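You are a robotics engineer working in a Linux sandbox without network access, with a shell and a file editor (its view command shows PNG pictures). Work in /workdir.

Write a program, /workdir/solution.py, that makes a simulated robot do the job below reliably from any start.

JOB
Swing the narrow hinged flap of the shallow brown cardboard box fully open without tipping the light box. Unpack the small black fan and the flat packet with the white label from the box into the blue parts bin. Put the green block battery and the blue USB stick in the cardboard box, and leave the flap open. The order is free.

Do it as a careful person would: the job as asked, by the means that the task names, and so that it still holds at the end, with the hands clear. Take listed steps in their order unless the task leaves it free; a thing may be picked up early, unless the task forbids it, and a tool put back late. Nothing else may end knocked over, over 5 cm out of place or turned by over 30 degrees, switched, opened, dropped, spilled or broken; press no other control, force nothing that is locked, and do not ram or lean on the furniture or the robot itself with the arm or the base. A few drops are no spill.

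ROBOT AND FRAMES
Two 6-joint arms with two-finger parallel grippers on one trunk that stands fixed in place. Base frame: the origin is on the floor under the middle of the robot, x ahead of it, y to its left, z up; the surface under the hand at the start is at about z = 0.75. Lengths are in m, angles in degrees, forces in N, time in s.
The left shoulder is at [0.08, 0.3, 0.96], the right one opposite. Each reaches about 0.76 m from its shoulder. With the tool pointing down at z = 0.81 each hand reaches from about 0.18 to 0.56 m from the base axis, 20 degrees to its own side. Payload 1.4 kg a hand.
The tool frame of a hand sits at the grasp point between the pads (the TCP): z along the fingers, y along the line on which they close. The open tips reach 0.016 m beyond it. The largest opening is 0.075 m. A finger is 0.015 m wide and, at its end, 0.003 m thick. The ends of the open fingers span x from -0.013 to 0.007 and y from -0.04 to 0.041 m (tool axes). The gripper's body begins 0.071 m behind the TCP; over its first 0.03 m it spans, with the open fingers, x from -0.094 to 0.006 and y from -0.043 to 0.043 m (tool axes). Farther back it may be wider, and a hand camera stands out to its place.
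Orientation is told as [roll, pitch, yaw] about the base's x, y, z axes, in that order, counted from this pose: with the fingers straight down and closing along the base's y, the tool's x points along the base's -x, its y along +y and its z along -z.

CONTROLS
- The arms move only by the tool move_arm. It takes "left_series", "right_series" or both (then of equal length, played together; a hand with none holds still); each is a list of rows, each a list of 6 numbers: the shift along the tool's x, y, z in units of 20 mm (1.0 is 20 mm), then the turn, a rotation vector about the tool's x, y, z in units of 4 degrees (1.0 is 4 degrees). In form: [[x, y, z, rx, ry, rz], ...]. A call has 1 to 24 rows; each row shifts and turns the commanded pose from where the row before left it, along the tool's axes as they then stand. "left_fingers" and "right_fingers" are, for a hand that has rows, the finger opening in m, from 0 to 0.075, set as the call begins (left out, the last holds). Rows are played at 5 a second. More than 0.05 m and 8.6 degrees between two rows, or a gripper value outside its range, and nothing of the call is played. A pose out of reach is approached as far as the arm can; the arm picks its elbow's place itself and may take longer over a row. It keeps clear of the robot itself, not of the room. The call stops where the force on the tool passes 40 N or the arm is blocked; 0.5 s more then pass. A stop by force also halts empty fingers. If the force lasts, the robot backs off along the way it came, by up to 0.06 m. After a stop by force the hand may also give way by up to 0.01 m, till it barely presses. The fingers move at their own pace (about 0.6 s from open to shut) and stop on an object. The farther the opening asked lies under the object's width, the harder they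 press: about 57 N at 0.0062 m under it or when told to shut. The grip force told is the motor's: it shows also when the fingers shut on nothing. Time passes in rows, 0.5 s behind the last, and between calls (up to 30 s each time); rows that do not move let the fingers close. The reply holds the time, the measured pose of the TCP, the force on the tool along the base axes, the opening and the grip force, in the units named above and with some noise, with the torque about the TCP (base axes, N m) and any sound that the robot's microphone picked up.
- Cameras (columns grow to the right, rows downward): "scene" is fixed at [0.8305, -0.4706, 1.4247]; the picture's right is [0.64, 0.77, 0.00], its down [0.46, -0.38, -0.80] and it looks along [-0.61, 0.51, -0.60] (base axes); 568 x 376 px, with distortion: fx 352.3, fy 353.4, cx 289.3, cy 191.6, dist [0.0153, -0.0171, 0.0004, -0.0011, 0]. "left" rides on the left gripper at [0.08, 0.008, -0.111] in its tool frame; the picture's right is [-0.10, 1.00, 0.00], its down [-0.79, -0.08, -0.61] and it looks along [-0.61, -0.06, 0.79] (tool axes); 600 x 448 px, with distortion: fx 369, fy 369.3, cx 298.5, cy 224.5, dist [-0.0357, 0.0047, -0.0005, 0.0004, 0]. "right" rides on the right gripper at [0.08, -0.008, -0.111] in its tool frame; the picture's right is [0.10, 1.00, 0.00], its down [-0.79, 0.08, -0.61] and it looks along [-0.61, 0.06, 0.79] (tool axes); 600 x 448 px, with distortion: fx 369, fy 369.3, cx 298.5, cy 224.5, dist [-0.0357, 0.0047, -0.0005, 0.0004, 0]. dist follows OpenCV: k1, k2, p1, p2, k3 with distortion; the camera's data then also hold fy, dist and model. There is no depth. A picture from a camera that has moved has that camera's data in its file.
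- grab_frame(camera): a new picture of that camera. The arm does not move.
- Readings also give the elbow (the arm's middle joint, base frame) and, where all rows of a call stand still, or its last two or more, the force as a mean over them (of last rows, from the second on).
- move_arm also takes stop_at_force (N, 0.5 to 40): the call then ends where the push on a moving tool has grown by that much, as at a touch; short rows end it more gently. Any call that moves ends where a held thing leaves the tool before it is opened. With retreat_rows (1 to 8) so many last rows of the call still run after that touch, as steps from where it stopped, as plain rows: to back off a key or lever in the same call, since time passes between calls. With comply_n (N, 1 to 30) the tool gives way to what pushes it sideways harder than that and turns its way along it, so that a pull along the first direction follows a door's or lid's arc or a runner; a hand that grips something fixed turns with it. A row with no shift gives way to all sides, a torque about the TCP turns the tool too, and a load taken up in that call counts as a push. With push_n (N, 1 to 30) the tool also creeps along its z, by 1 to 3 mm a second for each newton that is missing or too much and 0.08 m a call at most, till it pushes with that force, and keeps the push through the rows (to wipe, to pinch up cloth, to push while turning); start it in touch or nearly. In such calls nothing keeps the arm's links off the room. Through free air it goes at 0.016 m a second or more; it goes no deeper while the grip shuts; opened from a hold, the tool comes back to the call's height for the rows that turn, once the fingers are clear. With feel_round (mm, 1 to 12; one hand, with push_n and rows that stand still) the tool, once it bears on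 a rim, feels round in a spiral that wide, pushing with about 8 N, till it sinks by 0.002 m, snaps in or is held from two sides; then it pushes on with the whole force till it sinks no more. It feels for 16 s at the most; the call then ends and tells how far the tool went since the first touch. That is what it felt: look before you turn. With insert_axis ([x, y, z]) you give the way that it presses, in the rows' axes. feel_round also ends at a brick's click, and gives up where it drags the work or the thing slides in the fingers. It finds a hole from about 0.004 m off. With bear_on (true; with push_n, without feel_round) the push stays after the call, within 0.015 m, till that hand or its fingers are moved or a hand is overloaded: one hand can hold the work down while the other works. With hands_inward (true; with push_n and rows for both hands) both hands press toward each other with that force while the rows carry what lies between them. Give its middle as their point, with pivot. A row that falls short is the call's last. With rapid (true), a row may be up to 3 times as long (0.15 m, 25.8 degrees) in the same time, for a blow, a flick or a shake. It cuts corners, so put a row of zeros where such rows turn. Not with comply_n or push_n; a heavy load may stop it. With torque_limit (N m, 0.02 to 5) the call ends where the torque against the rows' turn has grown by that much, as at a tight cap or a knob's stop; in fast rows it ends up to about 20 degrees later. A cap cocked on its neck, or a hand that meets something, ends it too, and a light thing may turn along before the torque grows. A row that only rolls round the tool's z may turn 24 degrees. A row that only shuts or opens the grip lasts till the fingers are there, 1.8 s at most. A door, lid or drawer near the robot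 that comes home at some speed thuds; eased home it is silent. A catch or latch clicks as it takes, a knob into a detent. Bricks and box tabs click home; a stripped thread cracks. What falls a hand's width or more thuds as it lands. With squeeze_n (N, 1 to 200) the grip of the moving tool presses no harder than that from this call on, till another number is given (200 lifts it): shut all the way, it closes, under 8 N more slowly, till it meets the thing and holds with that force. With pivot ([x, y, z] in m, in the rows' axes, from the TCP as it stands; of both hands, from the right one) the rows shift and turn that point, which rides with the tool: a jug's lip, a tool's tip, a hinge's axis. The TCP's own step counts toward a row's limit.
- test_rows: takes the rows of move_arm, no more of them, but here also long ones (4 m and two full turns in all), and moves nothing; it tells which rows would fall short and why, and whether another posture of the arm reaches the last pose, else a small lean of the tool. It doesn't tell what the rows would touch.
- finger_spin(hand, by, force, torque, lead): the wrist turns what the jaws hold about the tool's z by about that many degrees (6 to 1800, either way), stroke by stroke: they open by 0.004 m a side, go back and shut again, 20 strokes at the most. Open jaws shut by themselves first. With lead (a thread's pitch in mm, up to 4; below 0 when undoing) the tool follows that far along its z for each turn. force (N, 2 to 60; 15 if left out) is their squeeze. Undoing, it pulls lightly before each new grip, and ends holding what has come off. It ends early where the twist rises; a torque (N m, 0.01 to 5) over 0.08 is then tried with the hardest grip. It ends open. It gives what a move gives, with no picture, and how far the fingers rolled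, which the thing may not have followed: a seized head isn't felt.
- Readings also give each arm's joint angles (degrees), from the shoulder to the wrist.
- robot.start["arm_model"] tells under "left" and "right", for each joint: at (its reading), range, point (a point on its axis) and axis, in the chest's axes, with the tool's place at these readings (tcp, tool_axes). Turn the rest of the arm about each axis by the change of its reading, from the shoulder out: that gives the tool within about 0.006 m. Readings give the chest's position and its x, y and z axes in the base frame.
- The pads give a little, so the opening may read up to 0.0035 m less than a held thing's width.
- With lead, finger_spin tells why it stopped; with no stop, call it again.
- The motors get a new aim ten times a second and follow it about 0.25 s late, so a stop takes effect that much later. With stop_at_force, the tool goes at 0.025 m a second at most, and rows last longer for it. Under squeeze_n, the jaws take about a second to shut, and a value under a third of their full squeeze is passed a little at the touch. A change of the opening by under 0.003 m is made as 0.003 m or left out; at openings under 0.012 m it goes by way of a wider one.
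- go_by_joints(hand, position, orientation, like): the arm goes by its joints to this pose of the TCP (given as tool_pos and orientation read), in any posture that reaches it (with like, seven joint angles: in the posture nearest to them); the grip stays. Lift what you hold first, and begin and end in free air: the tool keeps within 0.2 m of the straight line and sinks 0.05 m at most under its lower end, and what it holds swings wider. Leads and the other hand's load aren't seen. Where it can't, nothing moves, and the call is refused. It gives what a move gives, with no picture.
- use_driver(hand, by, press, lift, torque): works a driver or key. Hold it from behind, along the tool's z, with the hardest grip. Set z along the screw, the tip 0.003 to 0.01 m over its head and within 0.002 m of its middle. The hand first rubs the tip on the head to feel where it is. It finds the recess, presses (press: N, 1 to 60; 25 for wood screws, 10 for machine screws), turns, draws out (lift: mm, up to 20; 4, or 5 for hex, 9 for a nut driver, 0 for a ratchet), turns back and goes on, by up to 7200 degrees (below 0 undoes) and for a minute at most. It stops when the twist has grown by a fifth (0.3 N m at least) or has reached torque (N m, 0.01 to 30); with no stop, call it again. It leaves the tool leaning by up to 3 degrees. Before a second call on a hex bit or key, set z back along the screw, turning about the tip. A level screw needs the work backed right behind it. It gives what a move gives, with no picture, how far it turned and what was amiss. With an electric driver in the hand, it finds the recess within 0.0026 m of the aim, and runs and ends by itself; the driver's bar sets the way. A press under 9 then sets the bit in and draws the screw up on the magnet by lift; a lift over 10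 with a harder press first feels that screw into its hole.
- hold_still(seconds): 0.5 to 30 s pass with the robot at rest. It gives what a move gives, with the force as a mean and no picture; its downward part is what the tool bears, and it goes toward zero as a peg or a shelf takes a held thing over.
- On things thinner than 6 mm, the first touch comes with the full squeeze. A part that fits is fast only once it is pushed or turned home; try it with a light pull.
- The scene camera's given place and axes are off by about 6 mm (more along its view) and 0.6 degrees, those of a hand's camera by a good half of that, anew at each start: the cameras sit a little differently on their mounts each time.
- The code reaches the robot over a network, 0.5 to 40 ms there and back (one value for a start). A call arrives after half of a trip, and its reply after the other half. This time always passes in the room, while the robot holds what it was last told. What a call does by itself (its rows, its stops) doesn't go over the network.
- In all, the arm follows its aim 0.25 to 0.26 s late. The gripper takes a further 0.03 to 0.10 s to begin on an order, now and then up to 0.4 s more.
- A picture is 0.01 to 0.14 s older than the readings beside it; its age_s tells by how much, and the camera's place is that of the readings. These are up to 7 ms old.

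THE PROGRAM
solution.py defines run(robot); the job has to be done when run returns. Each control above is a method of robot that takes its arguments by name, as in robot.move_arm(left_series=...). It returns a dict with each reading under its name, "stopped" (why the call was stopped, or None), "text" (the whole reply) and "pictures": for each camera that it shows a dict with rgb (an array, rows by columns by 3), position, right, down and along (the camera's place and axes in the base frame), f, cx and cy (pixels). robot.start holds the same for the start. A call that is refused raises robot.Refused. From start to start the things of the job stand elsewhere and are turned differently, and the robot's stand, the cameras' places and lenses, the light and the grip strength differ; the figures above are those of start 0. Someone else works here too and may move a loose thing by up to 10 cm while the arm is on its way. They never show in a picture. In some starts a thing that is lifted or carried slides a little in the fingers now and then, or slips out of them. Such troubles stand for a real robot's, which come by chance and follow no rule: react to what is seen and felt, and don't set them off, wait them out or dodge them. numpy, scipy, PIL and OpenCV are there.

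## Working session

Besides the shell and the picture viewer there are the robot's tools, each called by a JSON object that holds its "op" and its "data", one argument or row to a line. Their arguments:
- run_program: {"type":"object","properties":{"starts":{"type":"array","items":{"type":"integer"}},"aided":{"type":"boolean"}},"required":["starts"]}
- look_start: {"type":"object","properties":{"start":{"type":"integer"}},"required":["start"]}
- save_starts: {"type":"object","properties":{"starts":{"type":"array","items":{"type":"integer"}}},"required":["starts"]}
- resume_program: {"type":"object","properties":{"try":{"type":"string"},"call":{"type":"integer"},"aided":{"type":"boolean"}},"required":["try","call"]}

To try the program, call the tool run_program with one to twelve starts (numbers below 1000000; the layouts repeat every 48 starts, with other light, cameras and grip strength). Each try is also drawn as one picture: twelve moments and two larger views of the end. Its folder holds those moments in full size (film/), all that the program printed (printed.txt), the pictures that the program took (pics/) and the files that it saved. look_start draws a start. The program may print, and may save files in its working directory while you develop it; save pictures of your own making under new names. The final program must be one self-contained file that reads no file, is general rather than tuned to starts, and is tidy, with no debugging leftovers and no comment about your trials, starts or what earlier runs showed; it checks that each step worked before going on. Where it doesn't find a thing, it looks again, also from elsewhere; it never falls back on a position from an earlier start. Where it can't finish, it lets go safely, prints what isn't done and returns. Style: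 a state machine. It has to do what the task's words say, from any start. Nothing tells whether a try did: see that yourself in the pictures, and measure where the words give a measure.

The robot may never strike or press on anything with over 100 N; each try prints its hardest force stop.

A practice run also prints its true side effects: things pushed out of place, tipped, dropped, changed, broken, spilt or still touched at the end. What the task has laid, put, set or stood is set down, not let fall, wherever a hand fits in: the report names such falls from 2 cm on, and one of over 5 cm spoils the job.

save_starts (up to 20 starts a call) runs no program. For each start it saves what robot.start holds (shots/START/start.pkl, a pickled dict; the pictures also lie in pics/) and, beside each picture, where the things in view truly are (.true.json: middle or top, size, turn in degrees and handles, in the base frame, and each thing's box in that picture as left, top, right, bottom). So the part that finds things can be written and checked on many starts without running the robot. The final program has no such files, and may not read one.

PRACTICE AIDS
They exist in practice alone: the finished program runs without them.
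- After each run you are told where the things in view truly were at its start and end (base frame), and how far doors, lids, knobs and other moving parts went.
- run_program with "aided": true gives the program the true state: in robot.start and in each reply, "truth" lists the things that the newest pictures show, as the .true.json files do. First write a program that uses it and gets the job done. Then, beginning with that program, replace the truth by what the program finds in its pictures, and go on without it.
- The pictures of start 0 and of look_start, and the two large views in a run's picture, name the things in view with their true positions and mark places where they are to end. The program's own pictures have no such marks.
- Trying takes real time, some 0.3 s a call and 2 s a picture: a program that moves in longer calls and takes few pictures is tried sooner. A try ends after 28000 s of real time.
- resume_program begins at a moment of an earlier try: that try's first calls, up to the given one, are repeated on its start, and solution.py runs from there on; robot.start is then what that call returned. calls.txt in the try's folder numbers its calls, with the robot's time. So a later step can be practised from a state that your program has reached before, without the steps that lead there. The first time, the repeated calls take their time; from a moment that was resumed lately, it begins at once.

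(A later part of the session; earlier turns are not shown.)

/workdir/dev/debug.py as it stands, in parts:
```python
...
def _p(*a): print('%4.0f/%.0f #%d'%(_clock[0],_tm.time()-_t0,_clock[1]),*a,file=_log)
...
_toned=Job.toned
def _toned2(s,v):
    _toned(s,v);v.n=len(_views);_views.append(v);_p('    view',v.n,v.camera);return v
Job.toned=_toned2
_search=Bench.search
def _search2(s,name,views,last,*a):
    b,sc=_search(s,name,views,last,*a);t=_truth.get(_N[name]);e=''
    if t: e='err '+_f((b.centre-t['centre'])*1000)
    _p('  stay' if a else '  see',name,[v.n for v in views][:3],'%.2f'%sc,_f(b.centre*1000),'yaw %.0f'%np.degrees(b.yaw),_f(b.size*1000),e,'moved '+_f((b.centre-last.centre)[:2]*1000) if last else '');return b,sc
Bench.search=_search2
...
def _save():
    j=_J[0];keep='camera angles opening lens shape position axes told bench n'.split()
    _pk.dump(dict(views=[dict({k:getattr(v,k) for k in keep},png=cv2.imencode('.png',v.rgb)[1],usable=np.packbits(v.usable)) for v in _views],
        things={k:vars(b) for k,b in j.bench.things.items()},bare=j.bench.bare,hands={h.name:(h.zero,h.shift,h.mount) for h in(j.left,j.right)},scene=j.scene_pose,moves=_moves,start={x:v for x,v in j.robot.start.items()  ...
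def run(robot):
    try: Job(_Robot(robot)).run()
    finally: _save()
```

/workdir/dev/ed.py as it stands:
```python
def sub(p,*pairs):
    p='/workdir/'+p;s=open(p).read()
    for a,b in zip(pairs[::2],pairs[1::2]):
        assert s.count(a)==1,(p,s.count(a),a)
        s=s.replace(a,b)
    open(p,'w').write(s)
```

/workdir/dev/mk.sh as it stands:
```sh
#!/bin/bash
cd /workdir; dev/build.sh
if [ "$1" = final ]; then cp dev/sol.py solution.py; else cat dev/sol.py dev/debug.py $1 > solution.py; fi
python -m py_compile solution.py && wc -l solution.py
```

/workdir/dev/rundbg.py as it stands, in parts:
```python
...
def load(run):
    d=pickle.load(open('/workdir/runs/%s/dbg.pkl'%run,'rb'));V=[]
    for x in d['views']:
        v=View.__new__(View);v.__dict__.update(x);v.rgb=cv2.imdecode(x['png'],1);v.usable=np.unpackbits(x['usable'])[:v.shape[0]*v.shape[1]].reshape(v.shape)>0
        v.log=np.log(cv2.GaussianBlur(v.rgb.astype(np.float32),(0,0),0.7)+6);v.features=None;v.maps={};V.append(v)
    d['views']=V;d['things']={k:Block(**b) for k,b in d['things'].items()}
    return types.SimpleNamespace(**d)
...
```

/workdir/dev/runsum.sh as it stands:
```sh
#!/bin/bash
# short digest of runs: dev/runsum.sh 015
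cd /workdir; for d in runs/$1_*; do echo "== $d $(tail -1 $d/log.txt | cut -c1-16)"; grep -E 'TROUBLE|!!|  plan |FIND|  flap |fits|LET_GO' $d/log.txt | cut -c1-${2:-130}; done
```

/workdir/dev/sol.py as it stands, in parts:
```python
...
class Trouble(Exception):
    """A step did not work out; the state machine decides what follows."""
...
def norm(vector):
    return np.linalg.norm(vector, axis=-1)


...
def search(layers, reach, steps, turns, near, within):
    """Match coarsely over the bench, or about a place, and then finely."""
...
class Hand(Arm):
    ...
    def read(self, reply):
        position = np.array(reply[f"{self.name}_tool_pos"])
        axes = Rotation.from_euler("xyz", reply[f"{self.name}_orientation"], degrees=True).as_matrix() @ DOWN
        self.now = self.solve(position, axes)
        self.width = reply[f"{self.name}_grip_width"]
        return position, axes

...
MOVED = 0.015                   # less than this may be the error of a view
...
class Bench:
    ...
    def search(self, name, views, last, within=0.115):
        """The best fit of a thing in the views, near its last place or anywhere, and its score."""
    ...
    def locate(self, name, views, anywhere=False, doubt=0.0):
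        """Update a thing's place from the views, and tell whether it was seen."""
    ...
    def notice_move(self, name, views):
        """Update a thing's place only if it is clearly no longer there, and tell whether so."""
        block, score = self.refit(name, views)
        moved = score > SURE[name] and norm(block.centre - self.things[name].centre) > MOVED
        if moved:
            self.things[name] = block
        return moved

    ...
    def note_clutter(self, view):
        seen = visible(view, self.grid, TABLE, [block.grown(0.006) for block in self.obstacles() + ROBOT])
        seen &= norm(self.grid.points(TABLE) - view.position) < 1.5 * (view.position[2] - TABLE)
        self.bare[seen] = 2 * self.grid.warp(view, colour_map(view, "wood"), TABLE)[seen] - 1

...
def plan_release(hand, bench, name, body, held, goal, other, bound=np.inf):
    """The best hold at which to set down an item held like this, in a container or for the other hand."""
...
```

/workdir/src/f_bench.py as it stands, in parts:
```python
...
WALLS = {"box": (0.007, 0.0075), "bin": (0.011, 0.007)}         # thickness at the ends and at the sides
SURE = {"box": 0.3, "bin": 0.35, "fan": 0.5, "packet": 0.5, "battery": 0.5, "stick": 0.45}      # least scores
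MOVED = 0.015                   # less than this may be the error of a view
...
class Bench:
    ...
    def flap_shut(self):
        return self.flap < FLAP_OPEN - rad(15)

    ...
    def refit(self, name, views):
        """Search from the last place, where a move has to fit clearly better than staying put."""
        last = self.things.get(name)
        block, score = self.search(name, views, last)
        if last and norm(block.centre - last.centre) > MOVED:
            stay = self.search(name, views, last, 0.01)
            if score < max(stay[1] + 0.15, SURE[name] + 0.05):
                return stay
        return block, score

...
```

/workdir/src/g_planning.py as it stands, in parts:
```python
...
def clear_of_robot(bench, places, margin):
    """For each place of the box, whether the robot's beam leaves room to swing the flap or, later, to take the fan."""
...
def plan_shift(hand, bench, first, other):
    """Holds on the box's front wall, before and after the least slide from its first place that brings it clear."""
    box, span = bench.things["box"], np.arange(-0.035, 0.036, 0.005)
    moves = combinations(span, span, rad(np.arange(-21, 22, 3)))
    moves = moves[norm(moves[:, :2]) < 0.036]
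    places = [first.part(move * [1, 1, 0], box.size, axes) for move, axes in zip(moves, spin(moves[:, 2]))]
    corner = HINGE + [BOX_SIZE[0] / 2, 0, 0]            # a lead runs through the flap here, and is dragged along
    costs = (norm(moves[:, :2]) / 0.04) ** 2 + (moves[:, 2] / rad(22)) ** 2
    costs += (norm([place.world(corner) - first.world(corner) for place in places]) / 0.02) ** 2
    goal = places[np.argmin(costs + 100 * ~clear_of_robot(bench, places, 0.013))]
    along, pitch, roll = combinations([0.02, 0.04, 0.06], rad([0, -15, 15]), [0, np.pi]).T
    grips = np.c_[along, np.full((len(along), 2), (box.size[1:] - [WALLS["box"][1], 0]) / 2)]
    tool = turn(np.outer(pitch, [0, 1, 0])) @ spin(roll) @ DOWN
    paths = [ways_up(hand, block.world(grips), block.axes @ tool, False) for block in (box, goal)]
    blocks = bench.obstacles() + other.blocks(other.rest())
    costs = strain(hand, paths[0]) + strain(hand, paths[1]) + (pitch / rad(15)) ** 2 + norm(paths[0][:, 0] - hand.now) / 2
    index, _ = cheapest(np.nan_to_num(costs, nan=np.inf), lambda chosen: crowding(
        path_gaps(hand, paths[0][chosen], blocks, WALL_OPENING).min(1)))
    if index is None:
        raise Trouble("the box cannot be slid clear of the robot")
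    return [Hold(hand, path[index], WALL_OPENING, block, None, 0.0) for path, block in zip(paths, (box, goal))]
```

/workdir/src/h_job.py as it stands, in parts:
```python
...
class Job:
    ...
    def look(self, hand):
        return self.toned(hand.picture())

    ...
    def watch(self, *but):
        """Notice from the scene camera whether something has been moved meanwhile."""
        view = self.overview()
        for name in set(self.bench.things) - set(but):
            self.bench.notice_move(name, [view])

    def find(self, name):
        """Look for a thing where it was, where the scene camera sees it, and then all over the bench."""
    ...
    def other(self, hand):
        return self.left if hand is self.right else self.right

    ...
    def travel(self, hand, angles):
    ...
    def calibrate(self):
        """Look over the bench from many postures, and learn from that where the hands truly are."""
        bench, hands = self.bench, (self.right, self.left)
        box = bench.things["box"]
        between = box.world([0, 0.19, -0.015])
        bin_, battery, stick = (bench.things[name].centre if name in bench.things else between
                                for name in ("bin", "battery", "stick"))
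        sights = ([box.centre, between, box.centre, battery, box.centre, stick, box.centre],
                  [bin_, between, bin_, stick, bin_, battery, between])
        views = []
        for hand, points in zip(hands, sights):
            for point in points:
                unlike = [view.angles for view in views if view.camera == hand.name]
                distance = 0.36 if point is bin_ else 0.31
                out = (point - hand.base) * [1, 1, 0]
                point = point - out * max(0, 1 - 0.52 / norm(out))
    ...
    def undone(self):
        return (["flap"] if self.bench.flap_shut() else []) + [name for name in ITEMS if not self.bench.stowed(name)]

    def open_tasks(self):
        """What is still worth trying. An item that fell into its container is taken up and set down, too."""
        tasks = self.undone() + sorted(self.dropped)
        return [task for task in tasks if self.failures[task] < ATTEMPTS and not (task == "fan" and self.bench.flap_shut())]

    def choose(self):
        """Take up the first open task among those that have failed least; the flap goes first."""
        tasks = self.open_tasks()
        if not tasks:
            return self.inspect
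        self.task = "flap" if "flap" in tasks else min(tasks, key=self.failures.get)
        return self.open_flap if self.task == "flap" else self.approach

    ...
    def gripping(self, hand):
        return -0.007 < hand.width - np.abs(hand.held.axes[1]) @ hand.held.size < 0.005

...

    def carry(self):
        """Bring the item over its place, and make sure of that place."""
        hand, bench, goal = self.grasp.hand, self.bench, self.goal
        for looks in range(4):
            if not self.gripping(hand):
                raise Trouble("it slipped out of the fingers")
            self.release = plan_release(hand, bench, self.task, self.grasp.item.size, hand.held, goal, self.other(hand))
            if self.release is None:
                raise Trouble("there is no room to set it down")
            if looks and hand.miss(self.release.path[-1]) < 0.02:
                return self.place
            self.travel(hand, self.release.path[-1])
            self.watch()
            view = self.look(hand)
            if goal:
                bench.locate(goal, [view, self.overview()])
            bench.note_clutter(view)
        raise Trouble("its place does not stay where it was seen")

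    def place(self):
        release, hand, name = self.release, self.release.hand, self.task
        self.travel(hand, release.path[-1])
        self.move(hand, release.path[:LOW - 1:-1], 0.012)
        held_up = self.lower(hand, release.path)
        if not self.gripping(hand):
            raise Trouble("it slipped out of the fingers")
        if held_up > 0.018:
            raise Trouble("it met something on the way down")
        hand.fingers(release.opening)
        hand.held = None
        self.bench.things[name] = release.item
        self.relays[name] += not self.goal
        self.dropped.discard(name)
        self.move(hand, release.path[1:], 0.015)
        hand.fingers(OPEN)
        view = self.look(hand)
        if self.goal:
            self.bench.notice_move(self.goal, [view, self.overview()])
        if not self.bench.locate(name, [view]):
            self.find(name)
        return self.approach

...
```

{"op": "run_program", "data": {
  "starts": [3,47,7,8,9],
  "aided": true
}}

```text
start 3: the program ran to its end; ended at 476 s after 190 calls; force stops 0; side effects: none; picture: runs/017_start3/film.png
truly, at the start (base frame, m): mailer flap middle [0.21, -0.469, 0.784], turned to 190.0 degrees (shut 190.0, open 0.0); spare case fan middle [0.204, -0.441, 0.766], turned -133.0 degrees; blue parts bin middle [0.528, -0.005, 0.812], turned -22.0 degrees; screw packet middle [0.255, -0.403, 0.76], turned -45.0 degrees; block battery middle [0.296, -0.154, 0.774], turned 63.0 degrees; open mailer box top [0.24, -0.417, 0.754], turned -135.0 degrees; usb stick middle [0.384, -0.285, 0.754], turned 23.0 degrees; cable tie middle [0.283, -0.684, 0.752], turned -67.0 degrees; monitor power cord middle [0.283, -0.805, 0.764]; grey network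 lead middle [0.322, -0.686, 0.755]; grey network lead middle [0.3, -0.634, 0.757]; grey network lead middle [0.306, -0.6, 0.756]; grey network lead middle [0.298, -0.576, 0.755]; computer power cord middle [0.407, -0.687, 0.772]; video lead middle [0.028, -0.782, 0.794]; usb plug middle [0.15, -0.549, 0.754], turned 160.0 degrees
truly, at the end (base frame, m): mailer flap middle [0.195, -0.491, 0.77], turned to 1.2 degrees (shut 190.0, open 0.0); spare case fan middle [0.505, -0.07, 0.766], turned -115.0 degrees; blue parts bin middle [0.528, -0.005, 0.812], turned -22.0 degrees; screw packet middle [0.526, 0.009, 0.76], turned 72.0 degrees; block battery middle [0.223, -0.373, 0.778], turned 67.0 degrees; open mailer box top [0.264, -0.42, 0.754], turned -144.0 degrees; usb stick middle [0.286, -0.441, 0.758], turned 8.0 degrees; open mailer box middle [0.264, -0.42, 0.765], turned -142.0 degrees; usb lead middle [0.277, -0.544, 0.761]; grey network lead middle [0.298, -0.576, 0.755]; grey network lead middle [0.306, -0.6, 0.756]; usb plug middle [0.111, -0.546, 0.757], turned 139.0 degrees; far usb plug middle [0.44, -0.472, 0.754], turned 34.0 degrees; grey network lead middle [0.3, -0.634, 0.757]; open desktop computer middle [0.006, -0.569, 0.919], turned 154.0 degrees; memory module middle [0.439, -0.325, 0.752], turned -43.0 degrees
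truly, parts that move: mailer flap turns from 190 (shut) to 0 (open) degrees: 190 at the start, -0 to 190 on the way, 1.2 at the end; dock erase button slides from 0 (shut) to 2 (open) mm: -0 at the start, -0 to -0 on the way, -0 at the end; dock test button slides from 0 (shut) to 2 (open) mm: -0 at the start, -0 to -0 on the way, -0 at the end; dock clone button slides from 0 (shut) to 2 (open) mm: -0 at the start, -0 to -0 on the way, -0 at the end
done

start 47: the program ran to its end; ended at 594 s after 244 calls; force stops 0; side effects: none; picture: runs/017_start47/film.png
truly, at the start (base frame, m): mailer flap middle [0.21, -0.469, 0.784], turned to 190.0 degrees (shut 190.0, open 0.0); spare case fan middle [0.204, -0.441, 0.766], turned -133.0 degrees; blue parts bin middle [0.509, -0.024, 0.812], turned -43.0 degrees; screw packet middle [0.255, -0.403, 0.76], turned -45.0 degrees; block battery middle [0.317, -0.1, 0.774], turned -66.0 degrees; open mailer box top [0.24, -0.417, 0.754], turned -135.0 degrees; usb stick middle [0.445, -0.206, 0.754], turned -120.0 degrees; cable tie middle [0.283, -0.684, 0.752], turned -67.0 degrees; grey network lead middle [0.322, -0.686, 0.755]; monitor power cord middle [0.283, -0.805, 0.764]; grey network lead middle [0.3, -0.634, 0.757]; grey network lead middle [0.306, -0.6, 0.756]; grey network lead middle [0.298, -0.576, 0.755]; computer power cord middle [0.407, -0.687, 0.772]; usb plug middle [0.15, -0.549, 0.754], turned 160.0 degrees; video lead middle [0.028, -0.782, 0.794]
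truly, at the end (base frame, m): mailer flap middle [0.209, -0.497, 0.771], turned to 1.8 degrees (shut 190.0, open 0.0); spare case fan middle [0.466, -0.071, 0.766], turned -133.0 degrees; blue parts bin middle [0.509, -0.024, 0.812], turned -43.0 degrees; screw packet middle [0.511, 0.023, 0.76], turned -131.0 degrees; block battery middle [0.236, -0.378, 0.778], turned -110.0 degrees; open mailer box top [0.274, -0.423, 0.754], turned -141.0 degrees; usb stick middle [0.298, -0.457, 0.758], turned -171.0 degrees; open mailer box middle [0.274, -0.423, 0.765], turned -139.0 degrees; usb lead middle [0.291, -0.545, 0.762]; grey network lead middle [0.298, -0.576, 0.755]; grey network lead middle [0.306, -0.6, 0.756]; far usb plug middle [0.447, -0.464, 0.754], turned 38.0 degrees; usb plug middle [0.125, -0.546, 0.758], turned 141.0 degrees; grey network lead middle [0.3, -0.634, 0.757]; memory module middle [0.439, -0.325, 0.752], turned -43.0 degrees; open desktop computer middle [0.006, -0.569, 0.919], turned 154.0 degrees
truly, parts that move: mailer flap turns from 190 (shut) to 0 (open) degrees: 190 at the start, -0 to 190 on the way, 1.8 at the end; dock erase button slides from 0 (shut) to 2 (open) mm: -0 at the start, -0 to -0 on the way, -0 at the end; dock test button slides from 0 (shut) to 2 (open) mm: -0 at the start, -0 to -0 on the way, -0 at the end; dock clone button slides from 0 (shut) to 2 (open) mm: -0 at the start, -0 to -0 on the way, -0 at the end; top desk pedestal drawer slides from 0 (shut) to 455 (open) mm: 0 at the start, 0 to 0 on the way, 0 at the end
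stick: its place does not stay where it was seen
stick: its place does not stay where it was seen
stick: its place does not stay where it was seen
done

start 7: the program ran to its end; ended at 587 s after 230 calls; force stops 0; side effects: none; picture: runs/017_start7/film.png
truly, at the start (base frame, m): mailer flap middle [0.58, -0.183, 0.784], turned to 190.0 degrees (shut 190.0, open 0.0); spare case fan middle [0.556, -0.167, 0.766], turned -88.0 degrees; blue parts bin middle [0.483, 0.354, 0.812], turned -164.0 degrees; screw packet middle [0.565, -0.105, 0.76], turned 0.0 degrees; block battery middle [0.393, 0.016, 0.774], turned -5.0 degrees; open mailer box top [0.565, -0.125, 0.754], turned -90.0 degrees; usb stick middle [0.484, 0.018, 0.754], turned 88.0 degrees; open desktop computer middle [0.507, -0.398, 0.919], turned -161.0 degrees; hard drive middle [0.37, -0.408, 1.009], turned -161.0 degrees; usb plug middle [0.594, -0.283, 0.754], turned -155.0 degrees; ctrl key middle [0.419, -0.521, 0.767], slid to -0.0 (shut 0.0, open 0.003); shift key middle [0.437, -0.533, 0.768], slid to -0.0 (shut 0.0, open 0.003); caps key middle [0.456, -0.53, 0.769], slid to -0.0 (shut 0.0, open 0.003); tab key middle [0.475, -0.529, 0.77], slid to -0.0 (shut 0.0, open 0.003); grave key middle [0.494, -0.527, 0.771], slid to -0.0 (shut 0.0, open 0.003); open mailer box middle [0.565, -0.125, 0.765], turned -88.0 degrees
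truly, at the end (base frame, m): mailer flap middle [0.589, -0.224, 0.771], turned to 1.7 degrees (shut 190.0, open 0.0); spare case fan middle [0.469, 0.407, 0.766], turned 106.0 degrees; blue parts bin middle [0.483, 0.354, 0.812], turned -164.0 degrees; screw packet middle [0.506, 0.281, 0.76], turned -74.0 degrees; block battery middle [0.507, -0.128, 0.778], turned 34.0 degrees; open mailer box top [0.571, -0.126, 0.754], turned -89.0 degrees; usb stick middle [0.614, -0.132, 0.758], turned 62.0 degrees; hard drive middle [0.37, -0.408, 1.009], turned -161.0 degrees; disc tray middle [0.354, -0.411, 0.844], slid to 0.0 (shut 0.0, open 0.09); disc eject button middle [0.304, -0.429, 0.855], slid to -0.0 (shut 0.0, open 0.002); open desktop computer middle [0.507, -0.398, 0.919], turned -161.0 degrees; usb plug middle [0.565, -0.309, 0.758], turned -180.0 degrees; ctrl key middle [0.419, -0.521, 0.767], slid to -0.0 (shut 0.0, open 0.003); shift key middle [0.437, -0.533, 0.768], slid to -0.0 (shut 0.0, open 0.003); open mailer box middle [0.571, -0.126, 0.765], turned -87.0 degrees; fn key middle [0.417, -0.545, 0.767], slid to -0.0 (shut 0.0, open 0.003)
truly, parts that move: mailer flap turns from 190 (shut) to 0 (open) degrees: 190 at the start, -0 to 190 on the way, 1.7 at the end; ctrl key slides from 0 (shut) to 3 (open) mm: -0 at the start, -0 to -0 on the way, -0 at the end; shift key slides from 0 (shut) to 3 (open) mm: -0 at the start, -0 to -0 on the way, -0 at the end; caps key slides from 0 (shut) to 3 (open) mm: -0 at the start, -0 to -0 on the way, -0 at the end; tab key slides from 0 (shut) to 3 (open) mm: -0 at the start, -0 to -0 on the way, -0 at the end; grave key slides from 0 (shut) to 3 (open) mm: -0 at the start, -0 to -0 on the way, -0 at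 the end; fn key slides from 0 (shut) to 3 (open) mm: -0 at the start, -0 to -0 on the way, -0 at the end; dock erase button slides from 0 (shut) to 2 (open) mm: -0 at the start, -0 to -0 on the way, -0 at the end
fan: the right hand was stopped: stopped in row 7 (right hand): the held thing left the tool; the commanded pose is now the measured one
done

start 8: the simulator could not run this start; take another

start 9: the program ran to its end; ended at 566 s after 226 calls; force stops 0; side effects: none; picture: runs/017_start9/film.png
truly, at the start (base frame, m): mailer flap middle [0.58, -0.183, 0.784], turned to 190.0 degrees (shut 190.0, open 0.0); spare case fan middle [0.556, -0.167, 0.766], turned -88.0 degrees; blue parts bin middle [0.454, 0.307, 0.812], turned -29.0 degrees; screw packet middle [0.565, -0.105, 0.76], turned 0.0 degrees; block battery middle [0.457, 0.122, 0.774], turned 103.0 degrees; open mailer box top [0.565, -0.125, 0.754], turned -90.0 degrees; usb stick middle [0.516, 0.075, 0.754], turned -129.0 degrees; disc tray middle [0.354, -0.411, 0.844], slid to 0.0 (shut 0.0, open 0.09); open desktop computer middle [0.507, -0.398, 0.919], turned -161.0 degrees; hard drive middle [0.37, -0.408, 1.009], turned -161.0 degrees; memory module middle [0.468, -0.432, 1.001], turned -161.0 degrees; usb plug middle [0.594, -0.283, 0.754], turned -155.0 degrees; open mailer box middle [0.565, -0.125, 0.765], turned -88.0 degrees; usb lead middle [0.68, -0.138, 0.768]; grey network lead middle [0.718, -0.196, 0.755]; video lead middle [0.672, -0.533, 0.794]
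truly, at the end (base frame, m): mailer flap middle [0.588, -0.225, 0.771], turned to 2.0 degrees (shut 190.0, open 0.0); spare case fan middle [0.425, 0.253, 0.766], turned 63.0 degrees; blue parts bin middle [0.454, 0.307, 0.812], turned -29.0 degrees; screw packet middle [0.475, 0.349, 0.76], turned 62.0 degrees; block battery middle [0.523, -0.141, 0.778], turned -147.0 degrees; open mailer box top [0.57, -0.127, 0.754], turned -89.0 degrees; usb stick middle [0.589, -0.146, 0.758], turned -148.0 degrees; hard drive middle [0.37, -0.408, 1.009], turned -161.0 degrees; disc tray middle [0.354, -0.411, 0.844], slid to 0.0 (shut 0.0, open 0.09); disc eject button middle [0.304, -0.429, 0.855], slid to -0.0 (shut 0.0, open 0.002); memory module middle [0.468, -0.432, 1.001], turned -161.0 degrees; open desktop computer middle [0.507, -0.398, 0.919], turned -161.0 degrees; usb plug middle [0.565, -0.309, 0.757], turned 180.0 degrees; open mailer box middle [0.57, -0.127, 0.765], turned -87.0 degrees; cross screwdriver middle [0.635, 0.295, 0.765], turned -86.0 degrees; usb lead middle [0.679, -0.186, 0.762]
truly, parts that move: mailer flap turns from 190 (shut) to 0 (open) degrees: 190 at the start, -0 to 190 on the way, 2 at the end; disc tray slides from 0 (shut) to 90 (open) mm: 0 at the start, 0 to 0 on the way, 0 at the end; dock erase button slides from 0 (shut) to 2 (open) mm: -0 at the start, -0 to -0 on the way, -0 at the end; dock test button slides from 0 (shut) to 2 (open) mm: -0 at the start, -0 to -0 on the way, -0 at the end; dock clone button slides from 0 (shut) to 2 (open) mm: -0 at the start, -0 to -0 on the way, -0 at the end; disc eject button slides from 0 (shut) to 2 (open) mm: -0 at the start, -0 to -0 on the way, -0 at the end
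stick: its place does not stay where it was seen
done
```

```bash
cd /workdir; ls runs/017_start9 runs/017_start9/pics | head -20; cat runs/017_start9/printed.txt | head; dev/runsum.sh 017; python - <<'E'
import json,glob
for s in (9,6,0):
  for f in glob.glob('/workdir/shots/%d/**/*scene*.true.json'%s,recursive=True):
    T=json.load(open(f));T=T if isinstance(T,list) else T.get('things',T)
    for t in T:
        if 'usb' in t['name'] and 'stick' not in t['name']: print(s,t)
E
```

```text
runs/017_start9:
calls.txt
dbg.pkl
film
film.png
log.txt
pics
printed.txt
solution.py

runs/017_start9/pics:
000_left.json
000_left.png
000_right.json
000_right.png
000_scene.json
000_scene.png
002_scene.json
002_scene.png
006_scene.json
stick: its place does not stay where it was seen
done
== runs/017_start3  476/1443 #190  
 178/274 #69   fits dir  83 11   1211 2269231    3543111 11  1 1356
 178/274 #69   fits dir  50 12255 132 11  1121211122111  122211111 
 178/277 #69   flap 193
 213/323 #84   fits dir  82          1189991     3787211      12188
 213/323 #84   fits dir  51 23455234 1 1222 11   1            1 121
 213/325 #84   flap 198
 213/326 #84   plan right -> bin cost 1.1 lean 0 roll -69 open 75 cpu 1.3
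 264/418 #107 FIND fan fan
 270/433 #109   plan right -> bin cost 4.6 lean 11 roll 113 open 75 cpu 5.1
 336/544 #134 FIND packet packet
 346/558 #137   plan right -> box cost 1.0 lean 0 roll -28 open 44 cpu 1.2
 398/637 #160   plan right -> box cost 2.7 lean 0 roll -19 open 44 cpu 1.0
== runs/017_start47  594/1678 #244  
 172/240 #69   fits dir  82    221 1 1127945  11  7673  11121 11588
 172/240 #69   fits dir  48 12342215111311 11   21  12  11212  2123
 172/242 #69   flap 203
 207/288 #84   fits dir  83  12122 1 1119985 1 111887312121 1221699
 207/288 #84   fits dir  50 123551651211211 12 1     11  11    1322
 207/290 #84   flap 193
 207/292 #84   plan right -> bin cost 1.0 lean 0 roll -74 open 75 cpu 1.5
 261/389 #108   plan right -> bin cost 3.6 lean 0 roll -59 open 75 cpu 2.8
 313/471 #130 FIND packet packet
 326/487 #134   plan right -> box cost 1.0 lean 0 roll -69 open 44 cpu 1.3
 388/578 #160   plan right -> box cost 8.1 lean 30 roll -49 open 44 cpu 1.0
 455/1381 #187 TROUBLE its place does not stay where it was seen
 496/1477 #205 TROUBLE its place does not stay where it was seen
 536/1580 #223 TROUBLE its place does not stay where it was seen
== runs/017_start7  587/1619 #230  
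 162/246 #57   fits dir  88     1 2  1 1189#6      367651      2678
 162/246 #57   fits dir  53  113563197612442     11122111 11   2552
 162/248 #57   flap 193
 162/250 #57   plan right -> None cost 1.1 lean 0 roll -79 open 75 cpu 2.2
 193/286 #68    !! stopped in row 7 (right hand): the held thing left the tool; the commanded pose is now the measured one {}
 193/286 #68 TROUBLE the right hand was stopped: stopped in row 7 (right hand): the held thing left the tool; the commanded pose i
 198/296 #71   plan right -> None cost 2.5 lean 0 roll 101 open 75 cpu 3.4
 255/381 #94   plan left -> bin cost 2.8 lean 10 roll -83 open 71 cpu 2.3
 306/461 #117   plan right -> box cost 1.2 lean 0 roll 41 open 44 cpu 0.8
 354/538 #141   plan right -> box cost 3.6 lean 10 roll -56 open 44 cpu 1.2
 372/567 #148   plan right -> box cost 8.3 lean 30 roll -33 open 44 cpu 1.1
 417/630 #172 FIND fan fan
 431/1336 #176   plan right -> None cost 8.4 lean 13 roll 96 open 75 cpu 2.5
 491/1451 #199   plan left -> bin cost 1.0 lean 0 roll 52 open 75 cpu 1.4
== runs/017_start8  420/661 #171   
 162/249 #58   fits dir  81  11 111   14897   11 464             37
 162/249 #58   fits dir  48  111 1999 1221 121231221122322 11  1122
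 162/250 #58   flap 203
 162/251 #58   plan right -> bin cost 1.0 lean 0 roll -75 open 75 cpu 1.3
 217/335 #82 FIND fan fan
 225/354 #85   plan right -> bin cost 3.0 lean 10 roll -70 open 75 cpu 5.2
 268/434 #100 TROUBLE there is no room to set it down
 275/441 #102 TROUBLE there is no room to set it down
 279/446 #104 TROUBLE there is no room to set it down
 282/451 #106 TROUBLE there is no room to set it down
 286/456 #108 TROUBLE there is no room to set it down
 309/492 #120   plan right -> box cost 1.5 lean 0 roll -101 open 52 cpu 1.1
 364/583 #145   plan right -> box cost 2.8 lean 0 roll 54 open 44 cpu 1.2
== runs/017_start9  566/1629 #226  
 160/244 #58   fits dir  88 11111  11    8993      57661 11111  167
 160/244 #58   fits dir  53 111 1211984112331 111   111  1   112331
 160/246 #58   flap 198
 160/248 #58   plan right -> None cost 1.0 lean 0 roll -76 open 75 cpu 2.2
 209/308 #79   plan left -> bin cost 1.0 lean 0 roll 47 open 75 cpu 0.9
 267/412 #104   plan right -> None cost 2.4 lean 0 roll 106 open 75 cpu 3.7
 317/489 #126   plan left -> bin cost 2.5 lean 10 roll 101 open 71 cpu 2.8
 382/598 #150   plan right -> box cost 4.7 lean 21 roll 35 open 52 cpu 2.1
 443/1375 #178   plan right -> box cost 8.0 lean 30 roll -10 open 44 cpu 1.0
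 504/1514 #205 TROUBLE its place does not stay where it was seen
9 {'name': 'usb plug', 'centre': [0.594, -0.283, 0.754], 'size': [0.031, 0.014, 0.008], 'yaw': -155.0, 'tilt': 0, 'foot_top_z': [0.75, 0.758], 'box': [91, 233, 105, 247]}
9 {'name': 'usb lead', 'centre': [0.68, -0.138, 0.768], 'corners': [[0.75, 0.01, 0.754], [0.75, 0.01, 0.754], [0.617, -0.272, 0.754], [0.621, -0.271, 0.753]], 'top_z': 0.788, 'box': [87, 247, 123, 366]}
6 {'name': 'usb plug', 'centre': [0.185, -0.585, 0.754], 'size': [0.031, 0.014, 0.008], 'yaw': 160.0, 'tilt': 0, 'foot_top_z': [0.75, 0.758], 'box': [114, 142, 129, 154]}
6 {'name': 'usb lead', 'centre': [0.348, -0.543, 0.768], 'corners': [[0.502, -0.488, 0.754], [0.502, -0.488, 0.754], [0.208, -0.593, 0.754], [0.212, -0.596, 0.753]], 'top_z': 0.788, 'box': [91, 152, 115, 265]}
0 {'name': 'usb plug', 'centre': [0.444, -0.333, 0.754], 'size': [0.031, 0.014, 0.008], 'yaw': -155.0, 'tilt': 0, 'foot_top_z': [0.75, 0.758], 'box': [223, 345, 230, 354]}
0 {'name': 'usb lead', 'centre': [0.53, -0.188, 0.768], 'corners': [[0.6, -0.04, 0.754], [0.6, -0.04, 0.754], [0.467, -0.322, 0.754], [0.471, -0.321, 0.753]], 'top_z': 0.788, 'box': [228, 317, 375, 356]}
```

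```bash
cd /workdir && sed -n '/#82 FIND/,/#120 /p' runs/017_start8/log.txt | grep -vE 'view [0-9]+|stay' | cut -c1-140 | head -60; echo; sed -n '/#62 /,/#73 /p' runs/017_start7/log.txt | grep -vE 'view [0-9]+|stay' | cut -c1-140 | tail -22
```

```text
 217/335 #82 FIND fan fan
 223/340 #83     play r 15 [309 -259 959] miss [2.7 -0.1 -0.8] w74.9 F [4 1 0] 
 225/343 #84     play l 11 [337 178 973] miss [1.8 3.5 -0.1] w75.0 F [-4 1 0] 
 225/346 #85   see fan [30] 0.83 [318 132 766] yaw 160 [60 60 25] err [4 0 0] moved [-1 -3]
 225/346 #85 APPROACH fan
 225/346 #85 APPROACH packet
 225/346 #85 PLAN packet
 225/354 #85   plan right -> bin cost 3.0 lean 10 roll -70 open 75 cpu 5.2
 235/362 #86     play l 11 [276 423 960] miss [-1.1 -1.6 0.3] w75.0 F [5 2 2] 
 236/364 #87     play r 2 [309 -259 959] miss [-0.4 -0.3 -0.1] w74.9 F [3 1 1] {'right_fingers': 0.075}
 239/368 #88     play r 16 [465 -176 880] miss [0.5 0.2 -0.7] w74.9 F [-6 -3 1] 
 239/370 #89   see fan [31] 0.34 [320 133 766] yaw 157 [60 60 25] err [6 1 0] moved [2 1]
 239/371 #89   see box [31] 0.26 [491 -178 765] yaw 1 [210 155 30] err [26 -3 0] moved [28 2]
 239/372 #89   see battery [31] 0.73 [309 -40 772] yaw 62 [26 18 45] err [4 0 -2] moved [1 -0]
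 239/372 #89   see stick [31] 0.76 [473 -38 754] yaw 151 [44 18 9] err [11 -5 0] moved [1 -0]
 239/373 #89   see bin [31] 0.82 [332 177 812] yaw 73 [235 148 125] err [6 -1 0] moved [0 -1]
 239/378 #90   see packet [32] 0.96 [466 -157 760] yaw 0 [55 45 12] err [1 -2 0] moved [1 2]
 247/384 #91     play r 8 [466 -162 814] miss [-0.2 -0.0 1.7] w74.9 F [-0 -1 1] {'right_fingers': 0.075}
 247/386 #92   see packet [33] 0.94 [466 -157 760] yaw 0 [55 45 12] err [1 -2 0] moved [-0 -1]
 247/387 #92 PICK packet
 250/390 #93     play r 8 [466 -161 784] miss [0.7 -1.0 -0.0] w74.9 F [-1 -1 1] 
 253/393 #94     play r 9 [466 -161 771] miss [0.7 -0.6 -1.0] w74.9 F [2 0 1] 
 254/396 #95     play r 2 [465 -162 770] miss [-0.5 -1.7 -2.2] w54.3 F [-2 -1 2] {'right_fingers': 0.0, 'squeeze_n': 30}
 257/401 #96     play r 12 [466 -176 877] miss [0.6 -1.2 -4.2] w54.3 F [1 1 -2] 
 257/401 #96 CARRY packet
 268/422 #97     play r 21 [309 214 925] miss [1.7 -1.9 -1.2] w54.3 F [-1 -4 1] 
 268/424 #98   see stick [34] 0.73 [473 -37 754] yaw 153 [44 18 9] err [11 -4 0] moved [2 0]
 268/425 #98   see bin [34] 0.46 [333 177 812] yaw 74 [235 148 125] err [7 -1 0] moved [1 -1]
 268/426 #98   see fan [34] 0.23 [321 132 766] yaw 164 [60 60 25] err [7 0 0] moved [3 0]
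 268/427 #98   see box [34] 0.61 [468 -180 765] yaw 1 [210 155 30] err [1 -4 0] moved [5 0]
 268/427 #98   see battery [34] 0.75 [309 -40 772] yaw 65 [26 18 45] err [4 0 -2] moved [0 -0]
 268/434 #100   see bin [35, 36] 0.49 [333 176 812] yaw 74 [235 148 125] err [7 -2 0] moved [1 -2]
 268/434 #100 TROUBLE there is no room to set it down
 268/434 #100 RECOVER packet
 275/440 #102     play r 6 [309 216 929] miss [0.6 2.7 -1.3] w54.3 F [-3 -10 -2] 
 275/440 #102 CARRY packet
 275/441 #102 TROUBLE there is no room to set it down
 275/441 #102 RECOVER packet
 279/446 #104     play r 6 [310 218 929] miss [0.9 1.8 -0.7] w54.2 F [-2 -7 -2] 
 279/446 #104 CARRY packet
 279/446 #104 TROUBLE there is no room to set it down
 279/446 #104 RECOVER packet
 282/451 #106     play r 6 [311 221 928] miss [1.2 2.4 -2.2] w54.2 F [1 1 1] 
 282/451 #106 CARRY packet
 282/451 #106 TROUBLE there is no room to set it down
 282/451 #106 RECOVER packet
 286/455 #108     play r 6 [311 222 927] miss [0.4 1.2 -2.7] w54.2 F [-2 -7 -1] 
 286/455 #108 CARRY packet
 286/456 #108 TROUBLE there is no room to set it down
 286/456 #108 RECOVER packet
 289/460 #110     play r 6 [312 224 929] miss [0.6 2.2 -1.3] w54.2 F [-2 -5 -2] 
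 289/460 #110 CARRY packet
 293/466 #111     play r 15 [282 -117 873] miss [1.7 2.9 -2.1] w54.2 F [2 3 0] 
 293/468 #112   see stick [37] 0.74 [473 -38 754] yaw 153 [44 18 9] err [11 -5 0] moved [2 -0]
 293/468 #112   see bin [37] 0.82 [332 177 812] yaw 73 [235 148 125] err [6 -1 0] moved [-2 0]
 293/470 #112   see fan [37] 0.37 [320 132 766] yaw 66 [60 60 25] err [6 0 0] moved [2 0]
 293/471 #112   see box [37] 0.67 [468 -179 765] yaw 1 [210 155 30] err [1 -3 0] moved [5 1]
 293/471 #112   see battery [37] 0.75 [309 -40 772] yaw 65 [26 18 45] err [4 0 -2] moved [1 -0]
 293/476 #113   release cost 4.2 [300 -120 756]
 293/476 #113 PLACE packet

 175/268 #62   see fan [23] 0.77 [553 -155 766] yaw 96 [60 60 25] err [-4 14 0] moved [-0 4]
 182/271 #63     play r 8 [553 -156 815] miss [-0.6 -0.2 0.1] w74.2 F [-2 -1 1] {'right_fingers': 0.075}
 182/275 #64   see fan [24] 0.71 [554 -154 766] yaw 96 [60 60 25] err [-3 15 0] moved [0 1]
 182/276 #64 PICK fan
 187/279 #65     play r 9 [553 -153 787] miss [-0.4 2.2 -0.3] w74.2 F [8 2 0] 
 189/282 #66     play r 9 [553 -153 776] miss [-0.7 2.0 1.3] w74.2 F [-1 -1 1] 
 191/284 #67     play r 2 [552 -153 774] miss [-1.3 2.5 -0.5] w59.8 F [-2 -0 2] {'right_fingers': 0.0, 'squeeze_n': 30}
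 193/286 #68    !! stopped in row 7 (right hand): the held thing left the tool; the commanded pose is now the measured one {}
 193/286 #68     play r 12 [552 -155 840] miss [-1.7 0.5 -44.6] w35.8 F [9 4 1] 
 193/286 #68 TROUBLE the right hand was stopped: stopped in row 7 (right hand): the held thing left the tool; the commanded pose is now the 
 193/286 #68 RECOVER fan
 197/290 #70     play r 11 [550 -153 925] miss [-1.7 0.9 -5.3] w0.0 F [-6 -1 -2] 
 198/292 #71     play r 2 [551 -153 924] miss [-0.9 0.8 -5.5] w74.6 F [0 -0 -0] {'right_fingers': 0.075}
 198/292 #71 APPROACH packet
 198/292 #71 PLAN packet
 198/296 #71   plan right -> None cost 2.5 lean 0 roll 101 open 75 cpu 3.4
 203/299 #72     play r 2 [551 -153 924] miss [-0.9 0.9 -5.5] w74.6 F [0 0 0] {'right_fingers': 0.075}
 207/302 #73     play r 18 [509 -125 892] miss [-2.2 0.6 -3.6] w74.6 F [-1 -1 -0] 
```

```bash
cd /workdir && cat > /tmp/e8.py <<'E'
import sys;sys.path.insert(0,'dev')
from ed import sub
s=open('src/h_job.py').read()
a=s.index("    def carry(self):");b=s.index("    def place(self):")
s=s[:a]+'''    def plan_place(self):
        """Settle where the held item goes: if its container has no room for this hold, onto the bench."""
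        hand = self.grasp.hand
        if not self.gripping(hand):
            raise Trouble("it slipped out of the fingers")
        for goal in dict.fromkeys([self.goal, None]):
            release = plan_release(hand, self.bench, self.task, self.grasp.item.size, hand.held, goal, self.other(hand))
            if release:
                self.goal, self.release = goal, release
                return
        raise Trouble("there is no room to set it down")

    def carry(self):
        """Bring the item over its place, and make sure of that place."""
        hand, bench = self.grasp.hand, self.bench
        self.plan_place()
        for _ in range(3):
            goal, before = self.goal, dict(bench.things)
            self.travel(hand, self.release.path[-1])
            scene, view = self.watch(), self.look(hand)
            if goal:
                bench.locate(goal, [view, scene])
            bench.note_clutter(view)
            self.plan_place()
            if self.goal == goal and (not goal or norm(bench.things[goal].centre - before[goal].centre) < MOVED):
                break
        return self.place

'''+s[b:]
open('src/h_job.py','w').write(s)
sub('src/h_job.py',
'''            self.bench.notice_move(name, [view])
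''','''            self.bench.notice_move(name, [view])
        return view
''',
'''        """Notice from the scene camera whether something has been moved meanwhile."""''',
'''        """A picture by the scene camera, in which to notice whether something has been moved meanwhile."""''',
'for name in set(self.bench.things) - set(but):','for name in sorted(set(self.bench.things) - set(but)):',
'''        """Take up the first open task among those that have failed least; the flap goes first."""''',
'''        """Take up the first open task, the flap before all; one that has failed twice lets the others go ahead."""''',
'min(tasks, key=self.failures.get)','min(tasks, key=lambda task: self.failures[task] // 2)',
'tasks = self.undone() + sorted(self.dropped)','tasks = sorted(self.dropped) + self.undone()')
sub('dev/debug.py',
"    _toned(s,v);v.n=len(_views);_views.append(v);_p('    view',v.n,v.camera);return v",
"""    _toned(s,v);v.n=len(_views);_views.append(v);_p('    view',v.n,v.camera)
    if s.surveyed:
        for k in range(len(_views)): _views[k]=_pack(_views[k])
    return v
def _pack(v):
    if isinstance(v,dict): return v
    return dict({k:getattr(v,k) for k in 'camera angles opening lens shape position axes told bench n'.split()},png=cv2.imencode('.png',v.rgb)[1],usable=np.packbits(v.usable))""",
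"dict(views=[dict({k:getattr(v,k) for k in keep},png=cv2.imencode('.png',v.rgb)[1],usable=np.packbits(v.usable)) for v in _views],","dict(views=[_pack(v) for v in _views],",
"    finally: _save()","    finally:\n        _save();import resource;_p('peak MB',resource.getrusage(0).ru_maxrss//1024,'cpu %.0f'%_tm.process_time())")
E
python /tmp/e8.py && dev/mk.sh; free -m; sed -n '/#55 /,/#86 /p' runs/017_start47/log.txt | grep -E 'play|see box|[A-Z]{4}' | cut -c1-130 | head -40; sed -n '/#40 OPEN/,/#55 /p' runs/017_start47/log.txt | grep -E 'play|see box|[A-Z]{4}' | cut -c1-130
```

```text
1875 solution.py
               total        used        free      shared  buff/cache   available
Mem:            3984         354        3532          13         322        3630
Swap:              0           0           0
 140/203 #55   see box [19] 0.36 [200 -435 765] yaw -29 [210 155 30] err [-15 3 0] moved [-4 1]
 146/208 #56     play r 2 [208 -488 916] miss [-0.6 -1.5 0.3] w0.0 F [-0 0 0] {'right_fingers': 0.0, 'squeeze_n': 30}
 148/211 #57     play r 11 [244 -435 878] miss [-0.9 0.9 1.5] w0.0 F [4 -1 -0] 
 148/214 #59   see box [20, 21] 0.42 [204 -440 765] yaw -27 [210 155 30] err [-11 -2 0] moved [4 -5]
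 152/216 #60     play r 10 [229 -466 796] miss [0.2 -1.8 -0.5] w0.0 F [1 1 2] 
 154/218 #61     play r 9 [227 -467 778] miss [-0.4 1.6 -0.2] w0.0 F [0 1 1] 
 156/220 #62     play r 8 [217 -485 779] miss [-1.0 0.2 0.3] w0.0 F [3 0 -1] 
 162/227 #63     play r 24 [183 -547 784] miss [-1.1 0.6 1.4] w0.0 F [-0 1 4] 
 164/230 #64     play r 10 [198 -521 893] miss [0.2 0.2 -0.5] w0.0 F [-1 -1 -2] 
 166/231 #65     play r 2 [198 -522 895] miss [0.2 0.1 1.6] w75.1 F [-1 1 -2] {'right_fingers': 0.075}
 166/231 #65 CHECK_FLAP flap
 168/233 #66     play r 9 [209 -468 919] miss [1.0 0.3 -0.4] w75.1 F [1 -2 0] 
 168/235 #67   see box [22] 0.35 [201 -436 765] yaw -28 [210 155 30] err [-14 2 0] moved [1 -1]
 172/239 #68     play r 16 [232 -415 910] miss [-1.7 0.3 0.9] w75.1 F [4 -4 0] 
 172/242 #69 SHIFT_BOX flap
 177/245 #70     play r 2 [232 -415 910] miss [-0.0 -0.3 0.2] w35.1 F [-0 -0 0] {'right_fingers': 0.034}
 180/247 #71     play r 12 [271 -389 890] miss [0.2 1.2 -0.1] w35.1 F [4 -3 2] 
 180/249 #72   see box [24] 0.25 [198 -435 765] yaw -27 [210 155 30] err [-17 3 0] moved [-3 1]
 183/252 #73     play r 9 [270 -392 819] miss [-0.5 -1.2 -1.1] w35.1 F [0 1 1] 
 185/255 #74     play r 8 [272 -390 793] miss [1.2 0.7 1.1] w35.1 F [0 -1 2] 
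 187/258 #75     play r 8 [272 -389 781] miss [0.7 0.9 1.4] w35.1 F [0 -0 2] 
 190/261 #76     play r 2 [270 -389 779] miss [-0.6 1.1 -0.6] w2.6 F [-0 0 1] {'right_fingers': 0.0, 'squeeze_n': 15}
 195/273 #77     play r 23 [345 -401 779] miss [-0.9 -1.3 -0.8] w2.6 F [-3 1 -0] 
 196/275 #78     play r 2 [345 -401 779] miss [-0.4 -1.0 -0.7] w33.6 F [-3 0 1] {'right_fingers': 0.034}
 199/278 #79     play r 11 [344 -402 881] miss [-1.0 -1.3 0.9] w33.6 F [1 0 -2] 
 200/279 #80     play r 2 [345 -402 882] miss [-0.2 -1.2 1.6] w75.1 F [-1 -0 -2] {'right_fingers': 0.075}
 200/279 #80 CHECK_FLAP flap
 203/280 #81     play r 8 [251 -451 919] miss [0.5 -1.3 -0.1] w75.1 F [-1 2 -1] 
 203/282 #82   see box [25] 0.39 [258 -421 765] yaw -51 [210 155 30] err [-15 1 0] moved [-5 -4]
 207/287 #83     play r 15 [297 -397 931] miss [1.2 0.1 0.1] w75.1 F [1 -1 -2] 
 207/290 #84 APPROACH fan
 207/290 #84 PLAN fan
 211/295 #85     play r 2 [297 -397 931] miss [0.1 -0.0 0.2] w75.1 F [1 -2 -1] {'right_fingers': 0.075}
 215/298 #86     play r 15 [233 -407 920] miss [-1.5 0.9 1.7] w75.1 F [3 -1 -0] 
  89/155 #40 OPEN_FLAP flap
 114/170 #41     play r 7 [209 -471 954] miss [0.5 0.1 -0.2] w75.1 F [-3 4 -1] 
 114/172 #42   see box [17] 0.40 [227 -414 765] yaw -44 [210 155 30] err [-13 3 0] moved [-1 4]
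 114/172 #42 SHIFT_BOX flap
 117/174 #43     play r 2 [209 -472 954] miss [0.0 -0.4 -0.0] w33.6 F [-2 3 -2] {'right_fingers': 0.034}
 119/176 #44     play r 8 [306 -390 890] miss [-1.1 -1.5 0.3] w33.6 F [3 -2 0] 
 119/178 #45   see box [18] 0.26 [225 -413 765] yaw -43 [210 155 30] err [-15 4 0] moved [-2 1]
 122/180 #46     play r 9 [308 -389 821] miss [0.5 -0.3 0.5] w33.6 F [-0 1 2] 
 125/182 #47     play r 8 [305 -388 790] miss [-1.8 0.9 -2.1] w33.6 F [-2 -0 1] 
 127/184 #48     play r 8 [307 -389 780] miss [-0.2 -0.2 -0.5] w33.6 F [-1 -0 1] 
 130/187 #49     play r 2 [306 -387 778] miss [-1.1 1.3 -2.4] w2.6 F [0 0 -0] {'right_fingers': 0.0, 'squeeze_n': 15}
 133/194 #50     play r 14 [270 -386 779] miss [-1.8 1.3 -0.9] w2.6 F [4 -2 -3] 
 134/195 #51     play r 2 [270 -386 779] miss [-1.7 1.0 -0.8] w33.6 F [3 -2 -2] {'right_fingers': 0.034}
 137/197 #52     play r 11 [270 -386 879] miss [0.4 0.5 -0.8] w33.6 F [0 -0 -1] 
 138/199 #53     play r 2 [271 -386 881] miss [0.6 0.3 1.0] w75.1 F [-1 1 -0] {'right_fingers': 0.075}
 138/199 #53 OPEN_FLAP flap
 140/201 #54     play r 8 [209 -487 916] miss [0.5 1.8 -1.8] w75.1 F [-1 3 -1] 
```

```bash
cd /workdir && cat > dev/scores.py <<'E'
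import re,sys,glob,numpy as np,collections
R=collections.defaultdict(list)
for f in sum((glob.glob('/workdir/runs/%s_*/log.txt'%p) for p in sys.argv[1:]),[]):
    cam={}
    for l in open(f):
        m=re.search(r'view (\d+) (\w+)',l)
        if m: cam[m[1]]=m[2]
        m=re.search(r'  see (\w+) \[([\d, ]+)\] (-?[\d.]+) .*err \[(-?\d+) (-?\d+) ',l)
        if m:
            c='scene' if all(cam[k]=='scene' for k in m[2].split(', ')) else 'hand'
            R[m[1],c,np.hypot(int(m[4]),int(m[5]))<20].append((float(m[3]),f.split('/')[3],m[2]))
for k in sorted(R):
    v=sorted(R[k]);s=np.array([x[0] for x in v])
    print(k,len(v),np.percentile(s,[0,10,50,90,100]).round(2),v[:2] if k[2] and k[1]=='hand' else v[-3:] if not k[2] else '')
E
python dev/scores.py 016 017 | cut -c1-200
```

```text
('battery', 'hand', np.True_) 45 [0.75 0.83 0.89 0.94 0.96] [(0.75, '017_start9', '59'), (0.79, '016_start4', '2, 3, 4')]
('battery', 'scene', np.False_) 33 [0.03 0.12 0.23 0.29 0.78] [(0.31, '017_start7', '50'), (0.77, '017_start8', '1'), (0.78, '016_start13', '1')]
('battery', 'scene', np.True_) 61 [0.   0.49 0.76 0.83 0.85] 
('bin', 'hand', np.True_) 44 [0.25 0.4  0.54 0.78 0.81] [(0.25, '017_start7', '35, 36'), (0.33, '017_start9', '46, 47')]
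('bin', 'scene', np.False_) 4 [0.13 0.16 0.24 0.61 0.75] [(0.22, '017_start47', '38'), (0.27, '016_start6', '25'), (0.75, '017_start8', '1')]
('bin', 'scene', np.True_) 121 [0.19 0.46 0.73 0.89 0.9 ] 
('box', 'hand', np.False_) 4 [0.23 0.27 0.36 0.48 0.53] [(0.35, '017_start7', '54, 55'), (0.36, '016_start3', '35, 36'), (0.53, '017_start7', '56, 57')]
('box', 'hand', np.True_) 98 [0.25 0.33 0.47 0.6  0.68] [(0.25, '017_start47', '24'), (0.26, '017_start47', '18')]
('box', 'scene', np.False_) 21 [0.05 0.05 0.17 0.26 0.26] [(0.26, '017_start3', '45'), (0.26, '017_start3', '48'), (0.26, '017_start8', '31')]
('box', 'scene', np.True_) 86 [0.06 0.16 0.46 0.69 0.75] 
('fan', 'hand', np.False_) 3 [0.24 0.27 0.4  0.62 0.68] [(0.24, '016_start3', '28'), (0.4, '016_start13', '29'), (0.68, '017_start7', '72')]
('fan', 'hand', np.True_) 57 [0.   0.46 0.77 0.86 0.88] [(-0.0, '016_start13', '58'), (-0.0, '016_start3', '58')]
('fan', 'scene', np.False_) 19 [0.02 0.03 0.07 0.28 0.56] [(0.28, '016_start13', '27'), (0.29, '017_start3', '39'), (0.56, '016_start3', '27')]
('fan', 'scene', np.True_) 61 [0.   0.28 0.46 0.63 0.72] 
('packet', 'hand', np.False_) 3 [0.05 0.16 0.62 0.72 0.74] [(0.05, '016_start13', '58'), (0.62, '017_start7', '37'), (0.74, '017_start7', '75')]
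('packet', 'hand', np.True_) 71 [0.   0.75 0.91 0.97 0.98] [(-0.0, '016_start3', '58'), (0.29, '016_start6', '36')]
('packet', 'scene', np.False_) 37 [0.1  0.12 0.17 0.22 0.87] [(0.22, '017_start8', '40'), (0.68, '016_start13', '0'), (0.87, '017_start8', '0')]
('packet', 'scene', np.True_) 59 [0.26 0.27 0.61 0.88 0.91] 
('stick', 'hand', np.False_) 2 [0.15 0.15 0.15 0.15 0.15] [(0.15, '016_start13', '57'), (0.15, '016_start3', '57')]
('stick', 'hand', np.True_) 57 [0.76 0.81 0.89 0.91 0.92] [(0.76, '016_start3', '2, 3, 4'), (0.76, '017_start3', '2, 3, 4')]
('stick', 'scene', np.False_) 14 [0.15 0.16 0.2  0.34 0.67] [(0.33, '016_start4', '59'), (0.34, '016_start4', '56'), (0.67, '016_start13', '1')]
('stick', 'scene', np.True_) 59 [0.51 0.54 0.66 0.75 0.76] 
```

```bash
cd /workdir && cat > /tmp/e9.py <<'E'
import sys;sys.path.insert(0,'dev')
from ed import sub
sub('src/f_bench.py','SURE = {"box": 0.3,','SURE = {"box": 0.25,','SURE[name] + 0.05):','SURE[name] + 0.1):')
sub('src/h_job.py','[box.centre, between, box.centre, battery, box.centre, stick, box.centre],','[box.centre, between, box.centre, battery, bin_, stick, box.centre, box.centre],')
sub('src/g_planning.py','clear_of_robot(bench, places, 0.013)','clear_of_robot(bench, places, 0.016 if bench.flap_shut() else 0.01)')
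E
python /tmp/e9.py && dev/mk.sh; export OMP_NUM_THREADS=1; python dev/plantest.py 3 47 | grep -vE 'battery|stick' | cut -c1-200
```

```text
1875 solution.py
3 l 60>60 r -20>-15 shift [ -5. -35.] 18 corner [14.  1.] c0.0 lean0 roll22 flap 3.5 x0.04 shift [15. 20.] -9 corner [1. 5.] c0.0 lean0 roll4 4.1s
    fan direct 6.2 inf r[c1.0 lean0 roll-65]->bin[c5.2 lean5 roll-36] [-0.06  0.  ]; 1.5s
    packet direct 11.1 inf r[c3.0 lean10 roll-57]->bin[c8.1 lean18 roll57] [0.03 0.02]; 2.5s
47 l 60>60 r -14>-7 shift [ -5. -35.] 18 corner [14.  1.] c0.0 lean0 roll19 flap 3.5 x0.04 shift [15. 20.] -9 corner [1. 5.] c0.0 lean0 roll1 4.0s
    fan direct 3.3 inf r[c1.1 lean0 roll-67]->bin[c2.3 lean0 roll-18] [-0.06  0.  ]; 1.6s
    packet direct 8.1 inf r[c3.6 lean0 roll-56]->bin[c4.5 lean10 roll73] [0.03 0.03]; 2.7s
```

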